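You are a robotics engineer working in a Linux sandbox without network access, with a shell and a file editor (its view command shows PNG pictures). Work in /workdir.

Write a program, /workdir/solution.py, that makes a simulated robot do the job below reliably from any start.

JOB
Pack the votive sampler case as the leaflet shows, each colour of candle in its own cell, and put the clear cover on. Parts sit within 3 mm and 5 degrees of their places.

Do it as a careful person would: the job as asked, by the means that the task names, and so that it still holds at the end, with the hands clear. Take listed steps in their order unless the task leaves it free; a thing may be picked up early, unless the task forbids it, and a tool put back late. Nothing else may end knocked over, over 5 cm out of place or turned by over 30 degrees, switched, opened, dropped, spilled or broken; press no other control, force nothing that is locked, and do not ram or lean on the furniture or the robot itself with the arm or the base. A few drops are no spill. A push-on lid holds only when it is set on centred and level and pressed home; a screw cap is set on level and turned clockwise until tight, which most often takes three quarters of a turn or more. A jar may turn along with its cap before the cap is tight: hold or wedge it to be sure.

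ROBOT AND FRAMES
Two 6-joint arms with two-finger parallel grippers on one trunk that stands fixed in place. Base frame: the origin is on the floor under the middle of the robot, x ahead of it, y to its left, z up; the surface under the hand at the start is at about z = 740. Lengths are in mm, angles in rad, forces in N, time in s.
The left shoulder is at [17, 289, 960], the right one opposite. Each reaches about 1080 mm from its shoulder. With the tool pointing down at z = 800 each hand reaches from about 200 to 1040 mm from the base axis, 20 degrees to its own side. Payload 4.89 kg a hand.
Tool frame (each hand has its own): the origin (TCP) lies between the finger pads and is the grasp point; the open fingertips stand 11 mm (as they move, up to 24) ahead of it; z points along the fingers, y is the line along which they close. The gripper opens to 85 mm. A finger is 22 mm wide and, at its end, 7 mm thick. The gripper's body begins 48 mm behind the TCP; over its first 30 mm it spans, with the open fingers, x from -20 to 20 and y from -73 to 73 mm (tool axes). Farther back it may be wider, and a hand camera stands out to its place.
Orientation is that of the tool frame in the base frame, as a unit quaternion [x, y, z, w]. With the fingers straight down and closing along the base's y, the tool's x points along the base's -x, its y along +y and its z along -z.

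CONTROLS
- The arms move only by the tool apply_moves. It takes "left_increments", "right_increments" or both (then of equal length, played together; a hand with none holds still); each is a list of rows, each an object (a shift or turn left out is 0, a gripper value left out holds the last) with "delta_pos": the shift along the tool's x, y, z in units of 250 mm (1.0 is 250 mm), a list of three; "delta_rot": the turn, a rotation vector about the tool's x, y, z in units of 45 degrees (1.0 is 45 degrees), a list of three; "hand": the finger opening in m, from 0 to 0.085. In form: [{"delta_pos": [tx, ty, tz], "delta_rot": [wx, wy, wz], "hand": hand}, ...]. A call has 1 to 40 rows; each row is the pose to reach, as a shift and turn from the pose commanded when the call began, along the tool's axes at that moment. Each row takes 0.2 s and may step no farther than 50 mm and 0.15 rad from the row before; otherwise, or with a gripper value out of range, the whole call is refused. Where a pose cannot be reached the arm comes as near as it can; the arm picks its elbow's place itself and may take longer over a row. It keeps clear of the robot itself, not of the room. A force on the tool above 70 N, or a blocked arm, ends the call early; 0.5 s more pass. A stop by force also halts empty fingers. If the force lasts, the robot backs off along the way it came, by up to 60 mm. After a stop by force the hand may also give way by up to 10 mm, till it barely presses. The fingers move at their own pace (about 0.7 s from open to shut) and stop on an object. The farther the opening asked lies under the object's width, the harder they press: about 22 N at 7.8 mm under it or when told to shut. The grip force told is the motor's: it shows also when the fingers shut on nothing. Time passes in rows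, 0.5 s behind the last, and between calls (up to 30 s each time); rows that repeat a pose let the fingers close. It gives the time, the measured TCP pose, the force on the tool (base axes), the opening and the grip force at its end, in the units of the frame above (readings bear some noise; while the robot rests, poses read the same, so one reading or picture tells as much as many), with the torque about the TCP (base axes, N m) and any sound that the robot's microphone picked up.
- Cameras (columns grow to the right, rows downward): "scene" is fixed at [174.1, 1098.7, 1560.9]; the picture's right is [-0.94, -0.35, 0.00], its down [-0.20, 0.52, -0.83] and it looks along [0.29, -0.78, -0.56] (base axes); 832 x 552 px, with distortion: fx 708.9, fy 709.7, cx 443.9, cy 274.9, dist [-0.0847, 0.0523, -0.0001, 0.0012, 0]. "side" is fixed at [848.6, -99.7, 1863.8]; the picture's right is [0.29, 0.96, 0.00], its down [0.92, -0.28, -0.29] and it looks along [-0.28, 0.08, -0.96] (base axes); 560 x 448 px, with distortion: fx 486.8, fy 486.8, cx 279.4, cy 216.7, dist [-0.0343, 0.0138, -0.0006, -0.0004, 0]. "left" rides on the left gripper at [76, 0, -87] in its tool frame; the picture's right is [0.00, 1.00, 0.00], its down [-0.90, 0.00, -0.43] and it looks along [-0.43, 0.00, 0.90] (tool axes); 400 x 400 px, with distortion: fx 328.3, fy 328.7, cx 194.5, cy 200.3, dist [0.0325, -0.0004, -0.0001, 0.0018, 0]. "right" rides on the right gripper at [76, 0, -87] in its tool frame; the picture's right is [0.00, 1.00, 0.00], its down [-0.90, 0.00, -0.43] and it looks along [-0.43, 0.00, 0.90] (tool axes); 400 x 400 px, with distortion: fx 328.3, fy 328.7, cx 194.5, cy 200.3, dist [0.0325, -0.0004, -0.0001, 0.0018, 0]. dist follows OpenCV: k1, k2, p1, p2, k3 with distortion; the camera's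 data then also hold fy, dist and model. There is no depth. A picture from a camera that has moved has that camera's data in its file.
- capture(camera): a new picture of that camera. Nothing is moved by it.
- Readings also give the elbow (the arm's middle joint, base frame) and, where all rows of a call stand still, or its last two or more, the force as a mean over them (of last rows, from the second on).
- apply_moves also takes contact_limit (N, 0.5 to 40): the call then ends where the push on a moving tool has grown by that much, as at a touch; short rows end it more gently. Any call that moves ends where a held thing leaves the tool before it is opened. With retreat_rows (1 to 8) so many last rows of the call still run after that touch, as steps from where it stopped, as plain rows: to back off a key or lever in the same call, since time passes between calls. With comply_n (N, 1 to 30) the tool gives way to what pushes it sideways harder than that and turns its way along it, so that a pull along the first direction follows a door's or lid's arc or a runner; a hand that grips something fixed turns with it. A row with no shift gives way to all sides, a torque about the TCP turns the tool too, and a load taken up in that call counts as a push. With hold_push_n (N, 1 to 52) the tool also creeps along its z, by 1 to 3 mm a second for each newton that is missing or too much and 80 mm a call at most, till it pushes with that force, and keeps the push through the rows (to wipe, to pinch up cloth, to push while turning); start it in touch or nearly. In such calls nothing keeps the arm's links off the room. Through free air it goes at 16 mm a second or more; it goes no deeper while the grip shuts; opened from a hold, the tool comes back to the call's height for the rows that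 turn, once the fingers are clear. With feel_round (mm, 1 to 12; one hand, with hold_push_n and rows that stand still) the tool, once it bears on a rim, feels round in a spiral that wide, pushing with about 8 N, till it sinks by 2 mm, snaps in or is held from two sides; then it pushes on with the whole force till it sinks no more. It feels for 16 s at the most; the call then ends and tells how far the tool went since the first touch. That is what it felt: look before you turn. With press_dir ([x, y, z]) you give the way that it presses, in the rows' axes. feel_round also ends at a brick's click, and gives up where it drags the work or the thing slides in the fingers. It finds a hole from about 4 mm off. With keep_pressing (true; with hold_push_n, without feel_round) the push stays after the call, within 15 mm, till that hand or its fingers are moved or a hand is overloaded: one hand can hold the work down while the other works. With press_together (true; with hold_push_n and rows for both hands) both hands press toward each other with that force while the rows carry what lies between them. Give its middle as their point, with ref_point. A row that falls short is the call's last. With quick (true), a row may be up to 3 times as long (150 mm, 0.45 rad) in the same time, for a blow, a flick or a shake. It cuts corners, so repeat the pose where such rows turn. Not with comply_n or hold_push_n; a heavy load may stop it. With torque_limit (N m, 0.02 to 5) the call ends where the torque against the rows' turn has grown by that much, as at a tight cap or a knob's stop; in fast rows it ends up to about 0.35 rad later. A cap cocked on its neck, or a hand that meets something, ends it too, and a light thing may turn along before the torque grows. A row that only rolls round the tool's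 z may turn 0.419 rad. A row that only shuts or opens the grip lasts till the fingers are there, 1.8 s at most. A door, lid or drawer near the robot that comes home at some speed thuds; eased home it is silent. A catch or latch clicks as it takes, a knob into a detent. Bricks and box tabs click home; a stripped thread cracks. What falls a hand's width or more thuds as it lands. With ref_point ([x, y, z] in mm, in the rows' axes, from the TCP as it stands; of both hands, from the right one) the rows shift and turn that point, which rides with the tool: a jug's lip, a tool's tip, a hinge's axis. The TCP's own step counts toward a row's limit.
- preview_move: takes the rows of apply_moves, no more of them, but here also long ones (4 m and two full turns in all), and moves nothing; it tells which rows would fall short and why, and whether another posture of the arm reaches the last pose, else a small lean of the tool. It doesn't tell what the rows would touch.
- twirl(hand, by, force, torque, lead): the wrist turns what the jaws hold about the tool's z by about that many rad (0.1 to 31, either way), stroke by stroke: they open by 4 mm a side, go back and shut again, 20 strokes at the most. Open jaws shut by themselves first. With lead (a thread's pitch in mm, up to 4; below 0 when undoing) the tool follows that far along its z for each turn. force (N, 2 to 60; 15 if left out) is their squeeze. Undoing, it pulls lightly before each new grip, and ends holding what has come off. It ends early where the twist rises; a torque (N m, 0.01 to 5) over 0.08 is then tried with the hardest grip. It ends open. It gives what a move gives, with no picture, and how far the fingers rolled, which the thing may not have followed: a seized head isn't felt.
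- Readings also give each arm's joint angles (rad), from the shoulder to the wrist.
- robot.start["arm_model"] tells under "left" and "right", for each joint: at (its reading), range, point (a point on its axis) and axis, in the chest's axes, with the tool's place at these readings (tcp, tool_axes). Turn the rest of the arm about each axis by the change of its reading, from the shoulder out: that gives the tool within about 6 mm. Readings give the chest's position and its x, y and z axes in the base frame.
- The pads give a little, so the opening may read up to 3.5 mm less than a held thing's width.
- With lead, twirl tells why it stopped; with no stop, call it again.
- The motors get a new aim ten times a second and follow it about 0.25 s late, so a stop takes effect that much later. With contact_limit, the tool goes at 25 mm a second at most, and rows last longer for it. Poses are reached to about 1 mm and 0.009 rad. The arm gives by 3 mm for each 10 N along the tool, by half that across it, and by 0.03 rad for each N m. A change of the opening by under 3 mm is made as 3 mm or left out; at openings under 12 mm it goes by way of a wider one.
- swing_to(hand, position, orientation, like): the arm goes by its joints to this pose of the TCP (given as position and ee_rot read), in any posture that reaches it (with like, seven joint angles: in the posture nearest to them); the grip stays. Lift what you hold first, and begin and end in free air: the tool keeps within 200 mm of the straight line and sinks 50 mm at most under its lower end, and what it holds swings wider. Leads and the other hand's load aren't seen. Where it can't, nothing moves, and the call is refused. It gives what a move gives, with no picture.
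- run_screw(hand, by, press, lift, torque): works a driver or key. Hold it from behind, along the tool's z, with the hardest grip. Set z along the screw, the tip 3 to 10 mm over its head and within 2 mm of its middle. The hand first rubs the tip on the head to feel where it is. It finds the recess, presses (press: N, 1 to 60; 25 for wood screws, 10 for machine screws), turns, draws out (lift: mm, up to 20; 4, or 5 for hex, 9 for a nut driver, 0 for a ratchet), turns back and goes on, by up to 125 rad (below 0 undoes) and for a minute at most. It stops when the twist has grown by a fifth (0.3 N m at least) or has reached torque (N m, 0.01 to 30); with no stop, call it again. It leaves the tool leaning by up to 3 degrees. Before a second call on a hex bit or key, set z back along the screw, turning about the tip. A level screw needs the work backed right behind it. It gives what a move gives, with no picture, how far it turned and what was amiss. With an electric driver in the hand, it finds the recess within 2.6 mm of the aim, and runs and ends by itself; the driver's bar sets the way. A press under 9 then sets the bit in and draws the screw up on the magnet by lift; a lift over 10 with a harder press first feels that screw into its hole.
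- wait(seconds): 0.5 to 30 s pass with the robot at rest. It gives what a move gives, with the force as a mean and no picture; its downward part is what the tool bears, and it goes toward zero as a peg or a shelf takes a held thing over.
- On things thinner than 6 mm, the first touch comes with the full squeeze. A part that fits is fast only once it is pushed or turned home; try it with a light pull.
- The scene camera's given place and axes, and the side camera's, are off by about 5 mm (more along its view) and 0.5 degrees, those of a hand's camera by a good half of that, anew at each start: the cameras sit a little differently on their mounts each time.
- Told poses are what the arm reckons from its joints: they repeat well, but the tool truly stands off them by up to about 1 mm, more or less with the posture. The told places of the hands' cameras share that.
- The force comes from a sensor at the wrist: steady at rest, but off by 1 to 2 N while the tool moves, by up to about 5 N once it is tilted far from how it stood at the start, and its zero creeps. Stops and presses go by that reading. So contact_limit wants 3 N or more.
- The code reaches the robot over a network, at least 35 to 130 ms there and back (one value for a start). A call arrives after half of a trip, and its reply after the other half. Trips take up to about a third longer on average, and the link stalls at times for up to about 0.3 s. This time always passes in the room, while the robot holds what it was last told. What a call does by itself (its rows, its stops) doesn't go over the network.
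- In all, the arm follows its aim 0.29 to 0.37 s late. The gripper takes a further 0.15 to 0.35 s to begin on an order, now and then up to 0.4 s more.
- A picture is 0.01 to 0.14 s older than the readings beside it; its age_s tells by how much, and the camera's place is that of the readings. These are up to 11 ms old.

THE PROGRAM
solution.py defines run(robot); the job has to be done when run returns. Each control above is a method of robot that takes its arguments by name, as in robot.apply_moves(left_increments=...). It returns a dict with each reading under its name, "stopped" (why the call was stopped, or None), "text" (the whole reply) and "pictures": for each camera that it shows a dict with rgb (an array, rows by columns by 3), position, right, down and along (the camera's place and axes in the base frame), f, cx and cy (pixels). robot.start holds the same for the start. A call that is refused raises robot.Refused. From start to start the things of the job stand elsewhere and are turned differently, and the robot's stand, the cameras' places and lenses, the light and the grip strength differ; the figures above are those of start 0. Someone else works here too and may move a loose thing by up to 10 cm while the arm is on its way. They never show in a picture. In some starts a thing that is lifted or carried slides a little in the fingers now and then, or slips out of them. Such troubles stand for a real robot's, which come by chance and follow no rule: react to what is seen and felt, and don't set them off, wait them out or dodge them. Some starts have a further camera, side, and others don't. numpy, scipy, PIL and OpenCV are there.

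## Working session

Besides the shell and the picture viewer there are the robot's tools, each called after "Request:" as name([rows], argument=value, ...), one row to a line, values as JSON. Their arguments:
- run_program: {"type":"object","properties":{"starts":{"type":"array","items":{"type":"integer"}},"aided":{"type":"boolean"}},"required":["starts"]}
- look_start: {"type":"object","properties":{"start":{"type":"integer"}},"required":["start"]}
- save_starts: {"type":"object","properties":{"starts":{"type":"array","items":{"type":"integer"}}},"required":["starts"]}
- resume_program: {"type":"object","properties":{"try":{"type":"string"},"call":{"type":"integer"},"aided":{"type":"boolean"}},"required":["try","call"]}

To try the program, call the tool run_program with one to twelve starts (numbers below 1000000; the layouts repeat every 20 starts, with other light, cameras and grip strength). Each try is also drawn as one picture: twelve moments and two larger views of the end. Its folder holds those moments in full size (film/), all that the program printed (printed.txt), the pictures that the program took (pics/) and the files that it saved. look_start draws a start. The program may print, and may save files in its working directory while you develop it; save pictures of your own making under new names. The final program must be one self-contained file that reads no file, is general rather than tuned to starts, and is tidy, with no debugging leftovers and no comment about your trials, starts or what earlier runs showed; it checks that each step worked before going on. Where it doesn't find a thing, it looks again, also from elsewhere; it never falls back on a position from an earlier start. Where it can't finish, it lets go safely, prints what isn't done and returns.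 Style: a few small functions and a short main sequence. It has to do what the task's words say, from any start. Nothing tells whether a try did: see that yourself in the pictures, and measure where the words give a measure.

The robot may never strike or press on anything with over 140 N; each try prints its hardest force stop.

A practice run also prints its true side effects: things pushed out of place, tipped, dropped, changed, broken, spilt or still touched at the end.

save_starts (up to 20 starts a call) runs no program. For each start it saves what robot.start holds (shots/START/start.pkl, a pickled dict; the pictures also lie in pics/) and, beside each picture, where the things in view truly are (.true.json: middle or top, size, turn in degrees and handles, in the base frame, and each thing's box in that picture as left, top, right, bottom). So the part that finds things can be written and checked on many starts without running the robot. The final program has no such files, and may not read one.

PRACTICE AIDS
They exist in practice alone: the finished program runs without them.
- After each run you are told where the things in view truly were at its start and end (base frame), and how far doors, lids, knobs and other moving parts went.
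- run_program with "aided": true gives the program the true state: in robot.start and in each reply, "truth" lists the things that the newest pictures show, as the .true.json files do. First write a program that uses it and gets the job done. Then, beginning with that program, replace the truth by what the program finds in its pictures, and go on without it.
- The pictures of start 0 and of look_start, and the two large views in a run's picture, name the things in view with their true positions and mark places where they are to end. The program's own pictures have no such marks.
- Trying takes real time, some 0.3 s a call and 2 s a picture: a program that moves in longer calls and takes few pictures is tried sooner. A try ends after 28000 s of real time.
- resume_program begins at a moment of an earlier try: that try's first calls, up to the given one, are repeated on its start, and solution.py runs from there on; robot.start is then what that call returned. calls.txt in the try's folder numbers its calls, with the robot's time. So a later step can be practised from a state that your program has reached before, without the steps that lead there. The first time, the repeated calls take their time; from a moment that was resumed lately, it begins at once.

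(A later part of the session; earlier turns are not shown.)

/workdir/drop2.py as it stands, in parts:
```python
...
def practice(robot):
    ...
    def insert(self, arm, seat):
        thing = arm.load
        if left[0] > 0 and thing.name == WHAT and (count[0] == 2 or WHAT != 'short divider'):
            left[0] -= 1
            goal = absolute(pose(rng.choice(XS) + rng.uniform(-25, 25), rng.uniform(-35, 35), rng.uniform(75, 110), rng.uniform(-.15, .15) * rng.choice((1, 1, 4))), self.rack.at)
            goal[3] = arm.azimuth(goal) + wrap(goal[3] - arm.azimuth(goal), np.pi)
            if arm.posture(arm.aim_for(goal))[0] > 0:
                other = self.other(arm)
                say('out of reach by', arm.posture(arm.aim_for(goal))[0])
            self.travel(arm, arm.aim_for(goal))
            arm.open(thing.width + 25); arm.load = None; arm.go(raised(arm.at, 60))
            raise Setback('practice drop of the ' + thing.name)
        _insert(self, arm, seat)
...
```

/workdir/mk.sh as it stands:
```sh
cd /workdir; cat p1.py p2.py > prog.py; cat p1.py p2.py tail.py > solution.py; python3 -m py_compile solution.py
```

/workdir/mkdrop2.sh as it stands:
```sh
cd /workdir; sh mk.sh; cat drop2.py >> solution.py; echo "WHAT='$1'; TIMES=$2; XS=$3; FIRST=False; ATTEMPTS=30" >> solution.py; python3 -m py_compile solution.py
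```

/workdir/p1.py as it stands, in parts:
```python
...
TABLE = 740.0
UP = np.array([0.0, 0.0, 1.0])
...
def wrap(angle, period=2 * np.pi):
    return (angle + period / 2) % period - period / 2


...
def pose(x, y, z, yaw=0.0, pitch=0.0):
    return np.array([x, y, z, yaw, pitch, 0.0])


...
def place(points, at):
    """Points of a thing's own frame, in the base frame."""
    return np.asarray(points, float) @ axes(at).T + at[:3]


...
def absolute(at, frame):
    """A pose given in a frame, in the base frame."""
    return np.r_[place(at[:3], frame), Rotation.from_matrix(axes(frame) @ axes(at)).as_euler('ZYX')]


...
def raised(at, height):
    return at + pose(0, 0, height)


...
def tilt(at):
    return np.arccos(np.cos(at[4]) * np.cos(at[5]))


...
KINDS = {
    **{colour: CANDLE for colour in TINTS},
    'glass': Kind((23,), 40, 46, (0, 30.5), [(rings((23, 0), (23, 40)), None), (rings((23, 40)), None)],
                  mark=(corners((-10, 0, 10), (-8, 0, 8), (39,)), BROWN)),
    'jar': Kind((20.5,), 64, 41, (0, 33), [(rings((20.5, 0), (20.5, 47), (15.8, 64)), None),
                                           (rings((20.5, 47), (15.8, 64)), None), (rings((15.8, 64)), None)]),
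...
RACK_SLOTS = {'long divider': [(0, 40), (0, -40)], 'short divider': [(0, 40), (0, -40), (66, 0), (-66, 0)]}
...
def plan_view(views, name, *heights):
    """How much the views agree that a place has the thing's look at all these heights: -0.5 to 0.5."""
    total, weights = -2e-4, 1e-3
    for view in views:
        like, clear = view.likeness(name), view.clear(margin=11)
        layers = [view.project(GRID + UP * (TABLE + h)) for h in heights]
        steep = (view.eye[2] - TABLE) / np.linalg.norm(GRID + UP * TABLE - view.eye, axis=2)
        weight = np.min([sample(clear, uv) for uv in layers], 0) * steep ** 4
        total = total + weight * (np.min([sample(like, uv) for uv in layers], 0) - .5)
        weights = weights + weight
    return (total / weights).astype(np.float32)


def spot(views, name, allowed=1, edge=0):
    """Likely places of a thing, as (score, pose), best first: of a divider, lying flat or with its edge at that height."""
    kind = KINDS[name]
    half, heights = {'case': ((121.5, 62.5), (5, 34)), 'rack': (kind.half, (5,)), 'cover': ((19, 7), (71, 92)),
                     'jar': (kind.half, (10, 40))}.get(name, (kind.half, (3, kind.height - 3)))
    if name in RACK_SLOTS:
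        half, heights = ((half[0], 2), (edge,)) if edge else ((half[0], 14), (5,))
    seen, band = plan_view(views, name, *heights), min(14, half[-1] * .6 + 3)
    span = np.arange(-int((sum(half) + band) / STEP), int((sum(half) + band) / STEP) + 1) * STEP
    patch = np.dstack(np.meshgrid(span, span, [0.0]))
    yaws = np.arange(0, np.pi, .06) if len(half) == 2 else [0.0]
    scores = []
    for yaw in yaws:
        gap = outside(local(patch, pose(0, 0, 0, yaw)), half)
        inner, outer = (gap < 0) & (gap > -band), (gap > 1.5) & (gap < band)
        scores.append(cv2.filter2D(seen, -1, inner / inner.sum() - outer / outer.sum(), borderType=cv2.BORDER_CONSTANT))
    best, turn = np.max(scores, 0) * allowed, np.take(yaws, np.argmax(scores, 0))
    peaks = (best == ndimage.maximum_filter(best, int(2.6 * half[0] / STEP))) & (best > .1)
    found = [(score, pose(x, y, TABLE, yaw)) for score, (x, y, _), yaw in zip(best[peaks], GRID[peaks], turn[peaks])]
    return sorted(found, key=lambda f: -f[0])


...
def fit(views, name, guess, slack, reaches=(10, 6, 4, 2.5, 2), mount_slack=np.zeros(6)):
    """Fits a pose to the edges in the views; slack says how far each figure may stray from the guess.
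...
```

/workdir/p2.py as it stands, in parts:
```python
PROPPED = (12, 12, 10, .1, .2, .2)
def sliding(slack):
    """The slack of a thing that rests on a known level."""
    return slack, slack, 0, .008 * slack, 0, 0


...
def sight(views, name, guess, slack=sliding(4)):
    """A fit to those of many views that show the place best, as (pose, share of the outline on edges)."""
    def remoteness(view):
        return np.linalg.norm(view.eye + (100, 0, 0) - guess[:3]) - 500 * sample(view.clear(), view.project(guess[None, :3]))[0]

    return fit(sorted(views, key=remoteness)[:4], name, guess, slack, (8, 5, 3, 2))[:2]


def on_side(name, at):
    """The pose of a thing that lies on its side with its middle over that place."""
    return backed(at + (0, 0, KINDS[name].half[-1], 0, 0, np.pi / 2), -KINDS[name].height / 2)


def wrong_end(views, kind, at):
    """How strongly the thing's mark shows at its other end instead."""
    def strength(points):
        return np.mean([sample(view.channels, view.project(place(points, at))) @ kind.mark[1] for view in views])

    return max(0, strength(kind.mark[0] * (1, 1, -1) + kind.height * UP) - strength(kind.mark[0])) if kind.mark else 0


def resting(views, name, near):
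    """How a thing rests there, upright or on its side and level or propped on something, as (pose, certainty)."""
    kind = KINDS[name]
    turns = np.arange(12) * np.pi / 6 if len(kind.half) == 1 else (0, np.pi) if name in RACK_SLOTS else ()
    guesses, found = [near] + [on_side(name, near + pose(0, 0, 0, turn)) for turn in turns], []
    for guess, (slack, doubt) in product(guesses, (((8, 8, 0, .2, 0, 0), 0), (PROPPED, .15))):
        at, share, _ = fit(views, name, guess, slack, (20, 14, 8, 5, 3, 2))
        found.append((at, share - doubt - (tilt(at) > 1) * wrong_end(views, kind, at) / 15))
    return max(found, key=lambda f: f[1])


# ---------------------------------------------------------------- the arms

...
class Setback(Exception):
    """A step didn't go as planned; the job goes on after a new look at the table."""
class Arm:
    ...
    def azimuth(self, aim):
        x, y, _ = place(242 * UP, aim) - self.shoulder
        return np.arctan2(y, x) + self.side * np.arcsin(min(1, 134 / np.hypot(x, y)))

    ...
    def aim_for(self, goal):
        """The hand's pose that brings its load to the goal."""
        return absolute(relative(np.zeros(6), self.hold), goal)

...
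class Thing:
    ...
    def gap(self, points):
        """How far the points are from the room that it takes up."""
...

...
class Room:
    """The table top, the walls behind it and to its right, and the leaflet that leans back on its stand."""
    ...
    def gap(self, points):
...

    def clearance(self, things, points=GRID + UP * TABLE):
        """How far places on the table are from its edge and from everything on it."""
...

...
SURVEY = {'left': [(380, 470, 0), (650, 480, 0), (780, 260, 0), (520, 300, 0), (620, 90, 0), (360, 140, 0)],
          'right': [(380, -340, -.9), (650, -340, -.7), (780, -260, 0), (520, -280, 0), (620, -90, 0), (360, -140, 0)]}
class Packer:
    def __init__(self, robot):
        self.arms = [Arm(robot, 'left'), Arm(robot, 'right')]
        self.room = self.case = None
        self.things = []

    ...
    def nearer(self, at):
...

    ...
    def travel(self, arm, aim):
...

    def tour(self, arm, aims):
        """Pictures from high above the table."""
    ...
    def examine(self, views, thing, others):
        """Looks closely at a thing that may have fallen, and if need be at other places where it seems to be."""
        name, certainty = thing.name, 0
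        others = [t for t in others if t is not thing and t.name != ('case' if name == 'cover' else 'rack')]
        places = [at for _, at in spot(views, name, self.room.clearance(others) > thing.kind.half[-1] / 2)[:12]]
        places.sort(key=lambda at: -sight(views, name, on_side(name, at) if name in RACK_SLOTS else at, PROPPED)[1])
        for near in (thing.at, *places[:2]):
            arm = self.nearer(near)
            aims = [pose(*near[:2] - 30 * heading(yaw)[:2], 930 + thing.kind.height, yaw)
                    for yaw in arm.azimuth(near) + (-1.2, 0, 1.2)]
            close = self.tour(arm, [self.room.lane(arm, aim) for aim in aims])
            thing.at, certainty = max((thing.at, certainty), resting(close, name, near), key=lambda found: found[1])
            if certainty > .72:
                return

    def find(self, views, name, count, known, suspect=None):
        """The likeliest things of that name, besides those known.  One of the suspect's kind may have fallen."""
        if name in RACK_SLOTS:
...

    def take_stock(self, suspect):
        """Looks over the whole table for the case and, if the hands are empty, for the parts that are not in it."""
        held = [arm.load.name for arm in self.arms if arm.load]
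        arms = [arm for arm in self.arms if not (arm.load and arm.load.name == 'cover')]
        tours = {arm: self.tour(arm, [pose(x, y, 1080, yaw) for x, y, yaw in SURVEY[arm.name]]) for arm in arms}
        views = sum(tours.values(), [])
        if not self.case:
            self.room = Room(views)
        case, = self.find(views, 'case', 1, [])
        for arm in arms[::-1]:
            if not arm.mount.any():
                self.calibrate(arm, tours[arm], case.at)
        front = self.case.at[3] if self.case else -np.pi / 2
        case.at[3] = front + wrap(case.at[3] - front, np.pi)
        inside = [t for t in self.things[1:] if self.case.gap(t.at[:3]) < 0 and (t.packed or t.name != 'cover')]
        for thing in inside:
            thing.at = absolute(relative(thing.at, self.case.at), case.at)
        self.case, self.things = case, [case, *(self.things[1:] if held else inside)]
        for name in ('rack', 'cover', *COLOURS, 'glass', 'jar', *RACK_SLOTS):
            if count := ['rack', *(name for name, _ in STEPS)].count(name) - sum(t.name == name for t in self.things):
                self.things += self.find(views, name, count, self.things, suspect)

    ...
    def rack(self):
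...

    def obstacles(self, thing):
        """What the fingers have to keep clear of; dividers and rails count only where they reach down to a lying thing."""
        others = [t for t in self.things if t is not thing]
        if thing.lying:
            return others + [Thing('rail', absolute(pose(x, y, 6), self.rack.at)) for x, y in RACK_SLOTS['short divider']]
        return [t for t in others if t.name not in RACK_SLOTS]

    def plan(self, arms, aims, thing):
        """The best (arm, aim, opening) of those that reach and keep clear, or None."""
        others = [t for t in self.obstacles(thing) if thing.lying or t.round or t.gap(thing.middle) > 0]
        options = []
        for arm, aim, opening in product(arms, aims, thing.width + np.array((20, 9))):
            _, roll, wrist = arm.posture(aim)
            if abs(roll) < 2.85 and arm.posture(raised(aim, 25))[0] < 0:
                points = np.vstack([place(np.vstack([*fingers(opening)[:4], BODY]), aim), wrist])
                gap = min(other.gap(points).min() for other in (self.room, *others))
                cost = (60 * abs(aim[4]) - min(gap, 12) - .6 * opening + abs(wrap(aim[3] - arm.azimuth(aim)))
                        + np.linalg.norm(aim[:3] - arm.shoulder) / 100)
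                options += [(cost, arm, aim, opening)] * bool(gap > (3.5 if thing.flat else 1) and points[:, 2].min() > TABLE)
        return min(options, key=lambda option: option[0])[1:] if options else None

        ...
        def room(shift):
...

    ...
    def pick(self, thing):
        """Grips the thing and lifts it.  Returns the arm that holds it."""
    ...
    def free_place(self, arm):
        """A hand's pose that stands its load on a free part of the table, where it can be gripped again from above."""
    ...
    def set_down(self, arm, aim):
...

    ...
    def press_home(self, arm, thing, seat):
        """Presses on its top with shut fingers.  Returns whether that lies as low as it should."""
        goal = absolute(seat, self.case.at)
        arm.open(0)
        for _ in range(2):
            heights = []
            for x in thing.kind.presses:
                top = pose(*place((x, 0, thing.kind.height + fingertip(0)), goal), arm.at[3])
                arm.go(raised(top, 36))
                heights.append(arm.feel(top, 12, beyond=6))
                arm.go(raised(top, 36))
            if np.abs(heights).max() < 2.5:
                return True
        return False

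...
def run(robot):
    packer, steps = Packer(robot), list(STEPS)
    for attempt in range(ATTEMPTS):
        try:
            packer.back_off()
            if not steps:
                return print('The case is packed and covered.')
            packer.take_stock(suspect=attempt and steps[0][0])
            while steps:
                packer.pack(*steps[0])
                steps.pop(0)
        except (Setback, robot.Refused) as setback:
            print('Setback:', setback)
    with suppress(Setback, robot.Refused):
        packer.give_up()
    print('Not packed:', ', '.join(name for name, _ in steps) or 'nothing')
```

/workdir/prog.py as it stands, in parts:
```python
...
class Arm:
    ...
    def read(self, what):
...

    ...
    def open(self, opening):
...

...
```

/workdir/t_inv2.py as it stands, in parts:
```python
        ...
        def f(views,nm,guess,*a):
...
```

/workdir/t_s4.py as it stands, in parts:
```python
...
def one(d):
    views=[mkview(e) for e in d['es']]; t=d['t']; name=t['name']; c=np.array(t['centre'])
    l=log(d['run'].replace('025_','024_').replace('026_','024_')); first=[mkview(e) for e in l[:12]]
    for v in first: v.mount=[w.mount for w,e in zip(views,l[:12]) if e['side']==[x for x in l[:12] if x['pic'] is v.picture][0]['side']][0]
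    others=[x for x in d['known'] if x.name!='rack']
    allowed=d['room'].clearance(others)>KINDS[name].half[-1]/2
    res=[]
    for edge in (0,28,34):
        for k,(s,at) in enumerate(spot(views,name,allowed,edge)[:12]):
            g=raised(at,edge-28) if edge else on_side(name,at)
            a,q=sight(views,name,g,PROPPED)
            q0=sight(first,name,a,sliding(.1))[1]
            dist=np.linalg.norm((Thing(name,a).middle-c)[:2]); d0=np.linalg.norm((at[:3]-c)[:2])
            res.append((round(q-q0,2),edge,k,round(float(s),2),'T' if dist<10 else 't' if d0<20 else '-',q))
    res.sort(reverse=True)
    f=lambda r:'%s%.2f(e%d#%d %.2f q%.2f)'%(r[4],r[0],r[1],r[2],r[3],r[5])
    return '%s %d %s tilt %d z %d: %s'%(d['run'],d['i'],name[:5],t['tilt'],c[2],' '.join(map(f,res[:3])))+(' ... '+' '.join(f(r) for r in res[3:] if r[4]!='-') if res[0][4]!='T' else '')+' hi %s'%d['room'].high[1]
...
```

```bash
cd /workdir; python3 - <<'E'
p=open('p1.py').read()
p=p.replace("def spot(views, name, allowed=1, edge=0):","def spot(views, name, allowed=1, edge=0, before=()):")
p=p.replace("    seen, band = plan_view(views, name, *heights), min(14, half[-1] * .6 + 3)\n","    seen, band = plan_view(views, name, *heights) - plan_view(before, name, *heights), min(14, half[-1] * .6 + 3)\n")
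p=p.replace("    return (total / weights).astype(np.float32)","    return np.float32(total / weights)")
open('p1.py','w').write(p)
t=open('t_s4.py').read()
t=t.replace("spot(views,name,allowed,edge)[:12]","spot(views,name,allowed,edge,first)[:6]").replace("res.append((round(q-q0,2)","res.append((round(q+s,2)").replace("q%.2f)'%(r[4],r[0],r[1],r[2],r[3],r[5])","q%.2f %.2f)'%(r[4],r[0],r[1],r[2],r[3],r[5],r[6])").replace("else '-',q))","else '-',q,q0))")
open('t_s6.py','w').write(t)
E
sh mk.sh; time OMP_NUM_THREADS=1 python3 t_s6.py
```

```text
013_start51 62 short tilt 90 z 741: T1.47(e0#0 0.54 q0.93 0.15) -0.69(e34#3 0.13 q0.57 0.17) -0.65(e28#1 0.14 q0.51 0.14) hi 512.0
019_start40 22 long  tilt 90 z 741: T1.41(e0#0 0.47 q0.93 0.18) -0.78(e28#0 0.14 q0.64 0.17) -0.62(e34#0 0.13 q0.49 0.24) hi 614.0
019_start40 34 long  tilt 90 z 741: T1.47(e0#0 0.52 q0.94 0.35) -0.80(e34#0 0.18 q0.62 0.26) -0.78(e28#0 0.18 q0.61 0.26) hi 614.0
019_start40 46 long  tilt 90 z 741: T1.52(e0#0 0.57 q0.95 0.02) T0.86(e28#0 0.13 q0.72 0.07) -0.68(e34#0 0.15 q0.53 0.08) hi 611.0
019_start40 88 long  tilt 90 z 741: T1.48(e0#0 0.54 q0.94 0.10) T0.85(e34#1 0.17 q0.68 0.12) T0.83(e28#1 0.16 q0.67 0.14) hi 614.0
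019_start40 120 short tilt 80 z 753: T1.08(e0#0 0.27 q0.82 0.12) -0.96(e28#3 0.16 q0.80 0.78) -0.60(e34#5 0.13 q0.47 0.42) hi 611.0
020_start40 22 long  tilt 90 z 741: T1.43(e0#0 0.50 q0.92 0.23) t0.80(e34#1 0.15 q0.64 0.18) t0.59(e28#0 0.15 q0.45 0.13) hi 614.0
020_start40 46 short tilt 70 z 752: T1.45(e0#0 0.49 q0.95 0.10) T0.75(e28#1 0.17 q0.58 0.06) -0.67(e34#1 0.20 q0.47 0.42) hi 614.0
020_start40 61 short tilt 70 z 752: T1.56(e0#0 0.62 q0.94 0.05) T1.17(e28#1 0.20 q0.97 0.06) t0.73(e34#2 0.21 q0.52 0.11) hi 611.0
020_start40 99 short tilt 89 z 755: T1.29(e0#0 0.34 q0.95 0.06) T0.82(e28#1 0.20 q0.62 0.02) t0.69(e34#2 0.18 q0.51 0.11) hi 614.0
020_start41 22 long  tilt 90 z 741: T1.48(e0#0 0.55 q0.93 0.09) t0.82(e28#1 0.16 q0.67 0.12) t0.79(e34#2 0.14 q0.66 0.10) hi 632.0
020_start41 40 long  tilt 90 z 741: T1.42(e0#0 0.47 q0.95 0.35) t0.81(e28#0 0.18 q0.63 0.21) -0.74(e34#1 0.14 q0.60 0.05) hi 632.0
020_start41 64 short tilt 87 z 753: T1.23(e0#0 0.36 q0.87 0.10) -0.98(e34#3 0.20 q0.78 0.75) -0.75(e34#5 0.14 q0.60 0.62) hi 632.0
020_start41 85 short tilt 89 z 752: T1.31(e0#0 0.43 q0.88 0.10) -0.78(e28#3 0.11 q0.68 0.80) -0.70(e34#2 0.15 q0.55 0.52) hi 632.0
020_start41 103 short tilt 90 z 747: T1.39(e0#0 0.48 q0.91 0.09) -0.90(e34#4 0.15 q0.75 0.47) -0.90(e28#4 0.15 q0.75 0.25) hi 632.0
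024_start59 26 short tilt 90 z 741: T1.43(e0#0 0.52 q0.91 0.04) T0.75(e28#2 0.13 q0.62 0.04) t0.67(e34#4 0.13 q0.54 0.09) hi 632.0
024_start60 26 short tilt 69 z 753: T1.46(e0#0 0.55 q0.91 0.04) T0.82(e28#2 0.21 q0.61 0.06) t0.79(e34#1 0.19 q0.60 0.01) hi 560.0
024_start60 44 short tilt 68 z 753: T1.62(e0#0 0.67 q0.94 0.02) T1.20(e28#2 0.25 q0.95 0.02) -0.86(e34#0 0.41 q0.45 0.23) hi 560.0
024_start60 155 short tilt 76 z 751: T1.58(e0#0 0.65 q0.93 0.06) -1.00(e34#2 0.20 q0.80 0.53) -0.96(e28#3 0.16 q0.80 0.52) hi 560.0
024_start66 26 short tilt 109 z 752: T1.20(e0#0 0.23 q0.97 0.33) -1.12(e34#2 0.23 q0.89 0.78) -1.07(e28#1 0.21 q0.87 0.76) hi 632.0
025_start66 0 short tilt 109 z 752: T1.20(e0#0 0.23 q0.97 0.32) -1.01(e34#1 0.22 q0.79 0.65) -0.94(e28#1 0.15 q0.79 0.66) hi 632.0
026_start60 0 short tilt 69 z 753: T1.43(e0#0 0.55 q0.89 0.08) T0.83(e28#1 0.23 q0.59 0.06) -0.58(e34#0 0.19 q0.39 0.14) hi 563.0
027_start41 34 short tilt 90 z 747: T1.45(e0#0 0.53 q0.92 0.17) -1.33(e34#0 0.46 q0.87 0.87) -1.13(e28#1 0.25 q0.88 0.87) hi 632.0
027_start41 54 short tilt 90 z 741: T1.43(e0#0 0.57 q0.87 0.13) -1.14(e34#0 0.27 q0.86 0.81) -1.06(e28#1 0.23 q0.83 0.80) hi 632.0
027_start41 74 short tilt 90 z 741: T1.42(e0#0 0.55 q0.87 0.18) -1.21(e34#0 0.30 q0.91 0.88) -1.05(e28#0 0.23 q0.82 0.85) hi 629.0
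027_start41 94 short tilt 0 z 754: T1.23(e28#0 0.33 q0.90 0.13) T1.11(e34#0 0.22 q0.90 0.12) -0.68(e34#3 0.18 q0.50 0.14) hi 629.0
027_start42 34 short tilt 0 z 760: T1.15(e34#0 0.22 q0.93 0.07) T1.09(e28#3 0.16 q0.93 0.07) -0.81(e28#0 0.31 q0.50 0.65) hi 629.0
027_start42 141 short tilt 0 z 760: T1.18(e34#0 0.24 q0.94 0.16) T1.12(e28#0 0.18 q0.94 0.15) -0.72(e0#0 0.12 q0.60 0.47) hi 623.0
027_start42 177 short tilt 90 z 751: T1.42(e0#0 0.47 q0.94 0.07) -0.96(e28#0 0.29 q0.67 0.70) -0.68(e0#1 0.11 q0.57 0.43) hi 629.0
027_start42 197 short tilt 90 z 741: T1.49(e0#0 0.56 q0.93 0.08) -1.11(e34#1 0.16 q0.95 0.79) -0.97(e28#0 0.30 q0.68 0.69) hi 629.0
027_start42 217 short tilt 0 z 754: T1.27(e28#0 0.41 q0.86 0.12) T1.11(e34#0 0.26 q0.85 0.12) -0.87(e34#4 0.13 q0.74 0.63) hi 623.0
027_start46 34 short tilt 0 z 760: T1.15(e28#0 0.21 q0.94 0.04) -1.05(e34#0 0.32 q0.73 0.10) -1.04(e28#2 0.15 q0.89 0.77) hi 632.0
027_start47 26 short tilt 109 z 752: T1.30(e0#0 0.41 q0.89 0.16) T0.88(e28#0 0.23 q0.66 0.14) -0.73(e34#0 0.25 q0.48 0.34) hi 632.0
027_start47 84 short tilt 109 z 752: T1.64(e0#0 0.66 q0.98 0.10) -0.88(e34#0 0.28 q0.60 0.27) -0.83(e28#0 0.27 q0.56 0.27) hi 632.0
027_start47 104 short tilt 10 z 754: -1.09(e34#2 0.23 q0.86 0.46) -1.04(e28#2 0.15 q0.88 0.50) T0.91(e28#0 0.31 q0.60 0.08) ... T0.86(e34#1 0.23 q0.63 0.09) hi 632.0
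real	1m5.252s
user	2m1.517s
sys	0m4.187s
```

```bash
cd /workdir; python3 - <<'E'
p=open('p1.py').read()
p=p.replace('''    """Likely places of a thing, as (score, pose), best first: of a divider, lying flat or with its edge at that height."""
''','''    """Likely places of a thing, as (score, pose), best first, leaving out what the views from before show too.

    A divider is sought lying flat, or standing with its upper edge at the height given.
    """
''')
open('p1.py','w').write(p)

p=open('p2.py').read()
old=p[p.index("def resting(views"):p.index("# ---------------------------------------------------------------- the arms")]
p=p.replace(old,'''def newcomers(views, before, name, allowed):
    """Places where a thing shows that was not there before, best first."""
    found = []
    for edge in (0, 28, 34) if name in RACK_SLOTS else (0,):
        for _, near in spot(views, name, allowed, edge, before)[:6]:
            guess = raised(near, edge - 28) if edge else on_side(name, near) if name in RACK_SLOTS else near
            at, share = sight(views, name, guess, PROPPED)
            found.append((share - sight(before, name, at, sliding(.1))[1], near))
    return [near for _, near in sorted(found, key=lambda f: -f[0])]


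def resting(views, name, near):
    """How a thing rests there, upright or on its side and level or propped on something, as (pose, certainty)."""
    kind, found = KINDS[name], []
    turns = np.arange(12) * np.pi / 6 if len(kind.half) == 1 else (0, np.pi) if name in RACK_SLOTS else ()
    places = [pose(*near[:2], TABLE + level, near[3]) for level in ((0, 6) if name in RACK_SLOTS else (0,))]
    guesses = places + [on_side(name, at + pose(0, 0, 0, turn)) for at, turn in product(places, turns)]
    for guess, (slack, doubt) in product(guesses, (((8, 8, 0, .2, 0, 0), 0), (PROPPED, .15))):
        at, share, _ = fit(views, name, guess, slack, (20, 14, 8, 5, 3, 2))
        if place(kind.outlines[0][0], at)[:, 2].min() > TABLE - 5:
            found.append((at, share - doubt - (tilt(at) > 1) * wrong_end(views, kind, at) / 15))
    return max(found, key=lambda f: f[1])


''')
old=p[p.index("        places = [at for _, at in spot(views, name, self.room.clearance(others)"):p.index("            arm = self.nearer(near)")]
p=p.replace(old,'''        allowed = self.room.clearance(others) > thing.kind.half[-1] / 2
        for near in (thing.at, *newcomers(views, self.first_views, name, allowed)[:2]):
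''')
p=p.replace('''            if certainty > .72:
                return
''','''            if certainty > .72:
                return
        if thing.flat and certainty < .62:
            raise Setback(f'the {name} is not to be seen')
''')
p=p.replace("self.room = self.case = None\n","self.room = self.case = self.first_views = None\n")
p=p.replace("            self.room = Room(views)\n","            self.room, self.first_views = Room(views), views\n")
old=p[p.index("    def obstacles(self, thing):"):p.index("    def plan(self")]
p=p.replace(old,'''    def obstacles(self, thing):
        rails = [Thing('rail', absolute(pose(x, y, 6), self.rack.at)) for x, y in RACK_SLOTS['short divider']]
        return [t for t in self.things if t is not thing] + rails

''')
p=p.replace("if thing.lying or t.round or t.gap(thing.middle) > 0]","if thing.lying or t.round or t.gap(place(5 * UP, thing.at)) > 0]")
p=p.replace("def take_stock(self, suspect):","def take_stock(self, suspect, shift):")
p=p.replace('''        """Looks over the whole table for the case and, if the hands are empty, for the parts that are not in it."""
''','''        """Looks over the whole table for the case and, if the hands are empty, for the parts that are not in it.

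        The shift moves the places that it looks from, upward and inward.
        """
''')
p=p.replace("        tours = {arm: self.tour(arm, [pose(x, y, 1080, yaw) for x, y, yaw in SURVEY[arm.name]]) for arm in arms}\n",
"        tours = {arm: self.tour(arm, [pose(x, y - shift * arm.side, 1080 + shift, yaw) for x, y, yaw in SURVEY[arm.name]])\n                 for arm in arms}\n")
p=p.replace("packer.take_stock(suspect=attempt and steps[0][0])","packer.take_stock(suspect=attempt and steps[0][0], shift=15 * (attempt // 2 % 3))")
open('p2.py','w').write(p)

d=open('drop2.py').read()
old=d[d.index("            goal = absolute("):d.index("            self.travel(arm, arm.aim_for(goal))")]
d=d.replace(old,'''            if arm.name == 'right':
                self.set_down(arm, self.free_place(arm))
                self.plan = lambda arms, aims, t: Packer.plan(self, self.arms[:1], aims, t)
                try: arm = self.pick(thing)
                finally: del self.plan
            goal = absolute(pose(rng.choice(XS) + rng.uniform(-25, 25), rng.uniform(-40, 40), rng.uniform(80, 120), rng.uniform(-.15, .15) * rng.choice((1, 1, 4))), self.rack.at)
            goal[3] = arm.azimuth(goal) + wrap(goal[3] - arm.azimuth(goal), np.pi)
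            goal[4:] = rng.uniform(-.15, .15), rng.uniform(-.12, .12)
''')
open('drop2.py','w').write(d)
E
sed -i 's/ATTEMPTS=30/ATTEMPTS=14/' mkdrop2.sh; sh mkdrop2.sh "short divider" 4 "(-66,0,66)"; cat t_inv2.py
```

```text
from dev3 import *
import time,sys
for s in map(int,sys.argv[1:]):
    vs=svs(s); P=Packer(Fake); P.room=Room(vs); names=[n for n,_ in STEPS]; t0=time.time()
    _sight=prog.sight; _spot=prog.spot; o=''
    for name in ('case','rack', 'cover', *COLOURS, 'glass', 'jar', *RACK_SLOTS):
        rec=[]; sc=[]
        def f(views,nm,guess,*a):
            r=_sight(views,nm,guess,*a)
            if nm==name: rec.append([r[1],r[1]])
            else: rec[-1][0]-=r[1]
            return r
        def g(*a):
            r=_spot(*a); sc[:]=[x[0] for x in r]; return r
        prog.sight=f; prog.spot=g
        cnt=['case','rack',*names].count(name)
        new=P.find(vs,name,cnt,P.things)
        prog.sight=_sight; prog.spot=_spot
        tot=sorted([(t+(sc[i] if sc else 0),q) for i,(t,q) in enumerate(rec)],reverse=True)+[(0,0)]
        if name not in COLOURS[:6]: o+=' %s %.2f/%.2f'%(name[:3],min(q for _,q in tot[:cnt]),tot[cnt-1][0]-tot[cnt][0])
        P.things+=new
    P.case=P.things[0]
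    for name in names:
        thing=min((t for t in P.things if t.name == name), key=lambda t: P.case.gap(t.at[:3]))
        c=P.plan(P.arms,thing.grasps(),thing)
        if not c: o+=' %s NONE%s'%(name,thing.at[:2].round())
        elif abs(c[1][4])>.1:
            arm=c[0]; arm.reading={arm.name+'_position':c[1][:3],arm.name+'_ee_rot':Rotation.from_matrix(axes(c[1])@Arm.FLIP).as_quat()}
            arm.load,arm.hold=thing,relative(absolute(pose(0,0,0,relative(c[1],thing.at)[3]),thing.at),c[1])*(1,0,1,0,1,0); old=thing.at
            try: P.free_place(arm); o+=' %s(%s l%.2f %s->%s)'%(name,c[0].name[0],c[1][4],old[:2].round(),thing.at[:2])
            except Setback: o+=' NOROOM'
            arm.load=None
        P.things.remove(thing)
    print(s,o.replace('0.','.'),flush=True)
```

```bash
cd /workdir; export OMP_NUM_THREADS=1; (python3 t_inv2.py 0 1 2 3 4 5 6 7 8 9 > o1.txt &  python3 t_inv2.py 10 11 12 13 14 15 16 17 18 19 > o2.txt; wait); cat o1.txt o2.txt | sed -E 's/ (cas|rac|cov|whi|gla|jar|lon|sho) [0-9.]+\/[0-9.]+//g'
```

```text
0  glass(l l-.25 [968. 236.]->[652. 236.])
1  jar(r l-.25 [ 838. -456.]->[ 70. -34.])
2  yellow(r l-.25 [ 68. -449.]->[ 628. -34.])
3  purple(r l-.25 [ 507. -492.]->[ 532. -364.])
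4  orange(r l-.25 [ 601. -496.]->[ 628. -388.])
5  red(r l-.45 [ 571. -534.]->[ 532. -364.])
6  blue(r l-.25 [ 759. -439.]->[ 652. -34.]) jar(r l-.45 [ 775. -507.]->[ 676. -364.])
7  white(r l-.25 [ 698. -44.]->[ 628. -34.])
8 
9  glass(l l-.25 [96. 216.]->[70. 212.]) green(r l-.25 [ 775. -467.]->[ 676. -34.])
10  green(r l-.45 [ 534. -577.]->[ 532. -388.])
11  red(r l-.25 [ 533. -603.]->[ 532. -412.])
12 
13  white(r l-.25 [ 656. -598.]->[ 604. -412.])
14  glass(l l-.25 [99. 209.]->[724. 212.]) white(r l-.45 [ 715. -534.]->[ 628. -364.])
15  white(r l-.25 [ 518. -456.]->[ 532. -34.])
16  glass(l l-.25 [982. 283.]->[652. 26.])
17  glass(l l-.25 [967. 25.]->[676. 236.]) white(r l-.25 [ 675. -448.]->[ 604. -34.])
18  red(r l-.25 [ 812. -489.]->[ 652. -364.]) white(r l-.45 [ 705. -503.]->[ 628. -364.])
19  glass(l l-.45 [106.  232.]->[748. 236.]) jar(r l-.25 [ 699. -443.]->[ 628. -34.])
```

Request:
run_program(starts=[44,45,49,54], aided=true)

```text
start 44: the program ran to its end; ended at 2153 s after 1234 calls; force stops 0; side effects: none; picture: runs/028_start44/film.png
truly, at the start (base frame, mm): sampler case middle [551.0, 10.0, 757.0], turned -90.0 degrees; long divider middle [759.0, 320.0, 760.0], turned -90.0 degrees; short divider middle [719.0, 386.0, 760.0], turned -90.0 degrees; short divider middle [719.0, 254.0, 760.0], turned -90.0 degrees; short divider middle [679.0, 320.0, 760.0], turned -90.0 degrees; votive glass middle [414.0, 270.0, 760.0], turned 116.0 degrees; votive candle middle [760.0, -311.0, 767.0], turned 0.0 degrees; votive glass middle [686.0, 503.0, 760.0], turned 111.0 degrees; votive candle middle [600.0, -495.0, 767.0], turned -106.0 degrees; votive glass middle [558.0, 337.0, 760.0], turned -78.0 degrees;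 votive candle middle [543.0, -220.0, 767.0], turned 87.0 degrees; votive glass middle [410.0, 484.0, 760.0], turned 79.0 degrees; votive candle middle [562.0, -343.0, 767.0], turned -83.0 degrees; votive glass middle [399.0, 13.0, 760.0], turned 61.0 degrees; votive candle middle [711.0, -374.0, 767.0], turned -100.0 degrees; votive glass middle [833.0, 288.0, 760.0], turned 23.0 degrees
truly, at the end (base frame, mm): sampler case middle [551.0, 10.0, 757.0], turned -90.0 degrees; long divider middle [550.0, 10.0, 759.0], turned -90.0 degrees; short divider middle [714.0, 238.0, 752.0], turned -136.0 degrees; short divider middle [550.0, 69.0, 759.0], turned 180.0 degrees; short divider middle [550.0, 10.0, 759.0], turned 180.0 degrees; votive glass middle [414.0, 270.0, 760.0], turned 116.0 degrees; votive candle middle [760.0, -311.0, 767.0], turned 0.0 degrees; votive glass middle [686.0, 503.0, 760.0], turned 111.0 degrees; votive candle middle [600.0, -495.0, 767.0], turned -106.0 degrees; votive glass middle [558.0, 337.0, 760.0], turned -78.0 degrees; votive candle middle [543.0, -220.0, 767.0], turned 87.0 degrees; votive glass middle [410.0, 484.0, 760.0], turned 79.0 degrees; votive candle middle [562.0, -343.0, 767.0], turned -83.0 degrees; votive glass middle [399.0, 13.0, 760.0], turned 61.0 degrees; votive candle middle [711.0, -374.0, 767.0], turned -100.0 degrees; votive glass middle [833.0, 288.0, 760.0], turned 23.0 degrees
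Setback: practice drop of the short divider
Setback: there is no way to grip the short divider
Setback: practice drop of the short divider
Setback: there is no way to grip the short divider
Setback: practice drop of the short divider
Setback: there is no way to grip the short divider
Setback: practice drop of the short divider
Setback: the fingers missed the short divider
Setback: the fingers missed the short divider
Setback: the fingers missed the short divider
Setback: the fingers missed the short divider
Setback: the fingers missed the short divider
Setback: the fingers missed the short divider
Setback: the fingers missed the short divider
Not packed: short divider, glass, glass, glass, glass, glass, glass, glass, red, orange, yellow, green

start 45: the program ran to its end; ended at 2082 s after 1215 calls; force stops 0; side effects: none; picture: runs/028_start45/film.png
truly, at the start (base frame, mm): sampler case middle [551.0, 10.0, 757.0], turned -90.0 degrees; long divider middle [771.0, 362.0, 760.0], turned -96.0 degrees; short divider middle [739.0, 432.0, 760.0], turned -96.0 degrees; short divider middle [725.0, 301.0, 760.0], turned -96.0 degrees; short divider middle [692.0, 371.0, 760.0], turned -96.0 degrees; votive glass middle [479.0, 342.0, 760.0], turned -131.0 degrees; votive candle middle [571.0, -533.0, 767.0], turned 46.0 degrees; votive glass middle [581.0, 312.0, 760.0], turned -154.0 degrees; votive candle middle [632.0, -189.0, 767.0], turned 130.0 degrees; votive glass middle [582.0, 410.0, 760.0], turned 151.0 degrees; votive candle middle [567.0, -432.0, 767.0], turned -64.0 degrees; votive glass middle [458.0, 182.0, 760.0], turned -90.0 degrees; votive candle middle [723.0, -186.0, 767.0], turned 128.0 degrees; votive glass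 middle [608.0, 203.0, 760.0], turned 116.0 degrees; votive candle middle [428.0, 9.0, 767.0], turned -147.0 degrees; votive glass middle [738.0, 191.0, 760.0], turned -72.0 degrees
truly, at the end (base frame, mm): sampler case middle [551.0, 11.0, 757.0], turned -90.0 degrees; long divider middle [551.0, 11.0, 759.0], turned 90.0 degrees; short divider middle [699.0, 303.0, 753.0], turned 74.0 degrees; short divider middle [551.0, 70.0, 759.0], turned -180.0 degrees; short divider middle [551.0, 10.0, 759.0], turned -180.0 degrees; votive glass middle [479.0, 342.0, 760.0], turned -131.0 degrees; votive candle middle [571.0, -533.0, 767.0], turned 46.0 degrees; votive glass middle [581.0, 312.0, 760.0], turned -154.0 degrees; votive candle middle [632.0, -189.0, 767.0], turned 130.0 degrees; votive glass middle [582.0, 410.0, 760.0], turned 151.0 degrees; votive candle middle [567.0, -432.0, 767.0], turned -64.0 degrees; votive glass middle [458.0, 182.0, 760.0], turned -90.0 degrees; votive candle middle [723.0, -186.0, 767.0], turned 128.0 degrees; votive glass middle [608.0, 203.0, 760.0], turned 116.0 degrees; votive candle middle [428.0, 9.0, 767.0], turned -147.0 degrees; votive glass middle [738.0, 191.0, 760.0], turned -72.0 degrees
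Setback: practice drop of the short divider
Setback: practice drop of the short divider
Setback: the fingers missed the short divider
Setback: the fingers missed the short divider
Setback: the fingers missed the short divider
Setback: practice drop of the short divider
Setback: the fingers missed the short divider
Setback: the fingers missed the short divider
Setback: the fingers missed the short divider
Setback: the fingers missed the short divider
Setback: the fingers missed the short divider
Setback: the fingers missed the short divider
Setback: the fingers missed the short divider
Setback: practice drop of the short divider
Not packed: short divider, glass, glass, glass, glass, glass, glass, glass, red, orange, yellow, green

start 49: the program ran to its end; ended at 2097 s after 1209 calls; force stops 0; side effects: none; picture: runs/028_start49/film.png
truly, at the start (base frame, mm): sampler case middle [594.0, 46.0, 757.0], turned -167.0 degrees; long divider middle [873.0, 278.0, 760.0], turned -92.0 degrees; short divider middle [835.0, 345.0, 760.0], turned -92.0 degrees; short divider middle [831.0, 213.0, 760.0], turned -92.0 degrees; short divider middle [793.0, 280.0, 760.0], turned -92.0 degrees; votive glass middle [615.0, 180.0, 760.0], turned -3.0 degrees; votive candle middle [658.0, -408.0, 767.0], turned 171.0 degrees; votive glass middle [959.0, 216.0, 760.0], turned 28.0 degrees; votive candle middle [489.0, -261.0, 767.0], turned -175.0 degrees; votive glass middle [825.0, 480.0, 760.0], turned 130.0 degrees; votive candle middle [874.0, -366.0, 767.0], turned 115.0 degrees; votive glass middle [527.0, 227.0, 760.0], turned 27.0 degrees; votive candle middle [774.0, -467.0, 767.0], turned 139.0 degrees; votive glass middle [687.0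, 363.0, 760.0], turned -67.0 degrees; votive candle middle [818.0, -197.0, 767.0], turned -84.0 degrees; votive glass middle [554.0, 349.0, 760.0], turned -71.0 degrees
truly, at the end (base frame, mm): sampler case middle [595.0, 46.0, 757.0], turned -167.0 degrees; long divider middle [595.0, 46.0, 759.0], turned 13.0 degrees; short divider middle [741.0, 229.0, 746.0], turned -40.0 degrees; short divider middle [595.0, 46.0, 759.0], turned -77.0 degrees; short divider middle [653.0, 59.0, 759.0], turned 103.0 degrees; votive glass middle [615.0, 180.0, 760.0], turned -3.0 degrees; votive candle middle [658.0, -408.0, 767.0], turned 171.0 degrees; votive glass middle [959.0, 216.0, 760.0], turned 28.0 degrees; votive candle middle [489.0, -261.0, 767.0], turned -175.0 degrees; votive glass middle [825.0, 480.0, 760.0], turned 130.0 degrees; votive candle middle [874.0, -366.0, 767.0], turned 115.0 degrees; votive glass middle [527.0, 227.0, 760.0], turned 27.0 degrees; votive candle middle [774.0, -467.0, 767.0], turned 139.0 degrees; votive glass middle [687.0, 363.0, 760.0], turned -67.0 degrees; votive candle middle [818.0, -199.0, 767.0], turned -84.0 degrees; votive glass middle [554.0, 349.0, 760.0], turned -71.0 degrees
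Setback: practice drop of the short divider
Setback: practice drop of the short divider
Setback: there is no way to grip the short divider
Setback: there is no way to grip the short divider
Setback: there is no way to grip the short divider
Setback: there is no way to grip the short divider
Setback: there is no way to grip the short divider
Setback: practice drop of the short divider
Setback: there is no way to grip the short divider
Setback: practice drop of the short divider
Setback: there is no way to grip the short divider
Setback: there is no way to grip the short divider
Setback: the fingers missed the short divider
Setback: the fingers missed the short divider
Not packed: short divider, glass, glass, glass, glass, glass, glass, glass, red, orange, yellow, green

start 54: the program ran to its end; ended at 1824 s after 1071 calls; force stops 0; side effects: none; picture: runs/028_start54/film.png
truly, at the start (base frame, mm): sampler case middle [550.0, -9.0, 757.0], turned -3.0 degrees; long divider middle [898.0, 308.0, 760.0], turned -87.0 degrees; short divider middle [855.0, 372.0, 760.0], turned -87.0 degrees; short divider middle [861.0, 240.0, 760.0], turned -87.0 degrees; short divider middle [818.0, 305.0, 760.0], turned -87.0 degrees; votive glass middle [691.0, 128.0, 760.0], turned -146.0 degrees; votive candle middle [731.0, -250.0, 767.0], turned -100.0 degrees; votive glass middle [574.0, 401.0, 760.0], turned 82.0 degrees; votive candle middle [748.0, -164.0, 767.0], turned 149.0 degrees; votive glass middle [608.0, 301.0, 760.0], turned -11.0 degrees; votive candle middle [838.0, -168.0, 767.0], turned 169.0 degrees; votive glass middle [582.0, 229.0, 760.0], turned -9.0 degrees; votive candle middle [631.0, -380.0, 767.0], turned -13.0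 degrees; votive glass middle [744.0, 352.0, 760.0], turned -125.0 degrees; votive candle middle [487.0, -285.0, 767.0], turned -168.0 degrees; votive glass middle [987.0, 209.0, 760.0], turned -105.0 degrees
truly, at the end (base frame, mm): sampler case middle [550.0, -10.0, 757.0], turned -3.0 degrees; long divider middle [550.0, -10.0, 759.0], turned -3.0 degrees; short divider middle [796.0, 261.0, 745.0], turned -88.0 degrees; short divider middle [491.0, -6.0, 759.0], turned -93.0 degrees; short divider middle [550.0, -10.0, 759.0], turned 87.0 degrees; votive glass middle [691.0, 128.0, 760.0], turned -146.0 degrees; votive candle middle [731.0, -250.0, 767.0], turned -100.0 degrees; votive glass middle [574.0, 401.0, 760.0], turned 82.0 degrees; votive candle middle [748.0, -164.0, 767.0], turned 149.0 degrees; votive glass middle [608.0, 301.0, 760.0], turned -11.0 degrees; votive candle middle [838.0, -168.0, 767.0], turned 169.0 degrees; votive glass middle [582.0, 229.0, 760.0], turned -9.0 degrees; votive candle middle [631.0, -380.0, 767.0], turned -13.0 degrees; votive glass middle [744.0, 352.0, 760.0], turned -125.0 degrees; votive candle middle [487.0, -285.0, 767.0], turned -168.0 degrees; votive glass middle [987.0, 209.0, 760.0], turned -105.0 degrees
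Setback: practice drop of the short divider
Setback: the short divider is not where it was
Setback: the short divider is not where it was
Setback: the short divider is not where it was
Setback: the short divider is not where it was
Setback: the short divider is not where it was
Setback: the short divider is not where it was
Setback: the short divider is not where it was
Setback: the short divider is not where it was
Setback: the short divider is not where it was
Setback: the short divider is not where it was
Setback: the short divider is not where it was
Setback: the short divider is not where it was
Setback: the short divider is not where it was
Not packed: short divider, glass, glass, glass, glass, glass, glass, glass, red, orange, yellow, green
```

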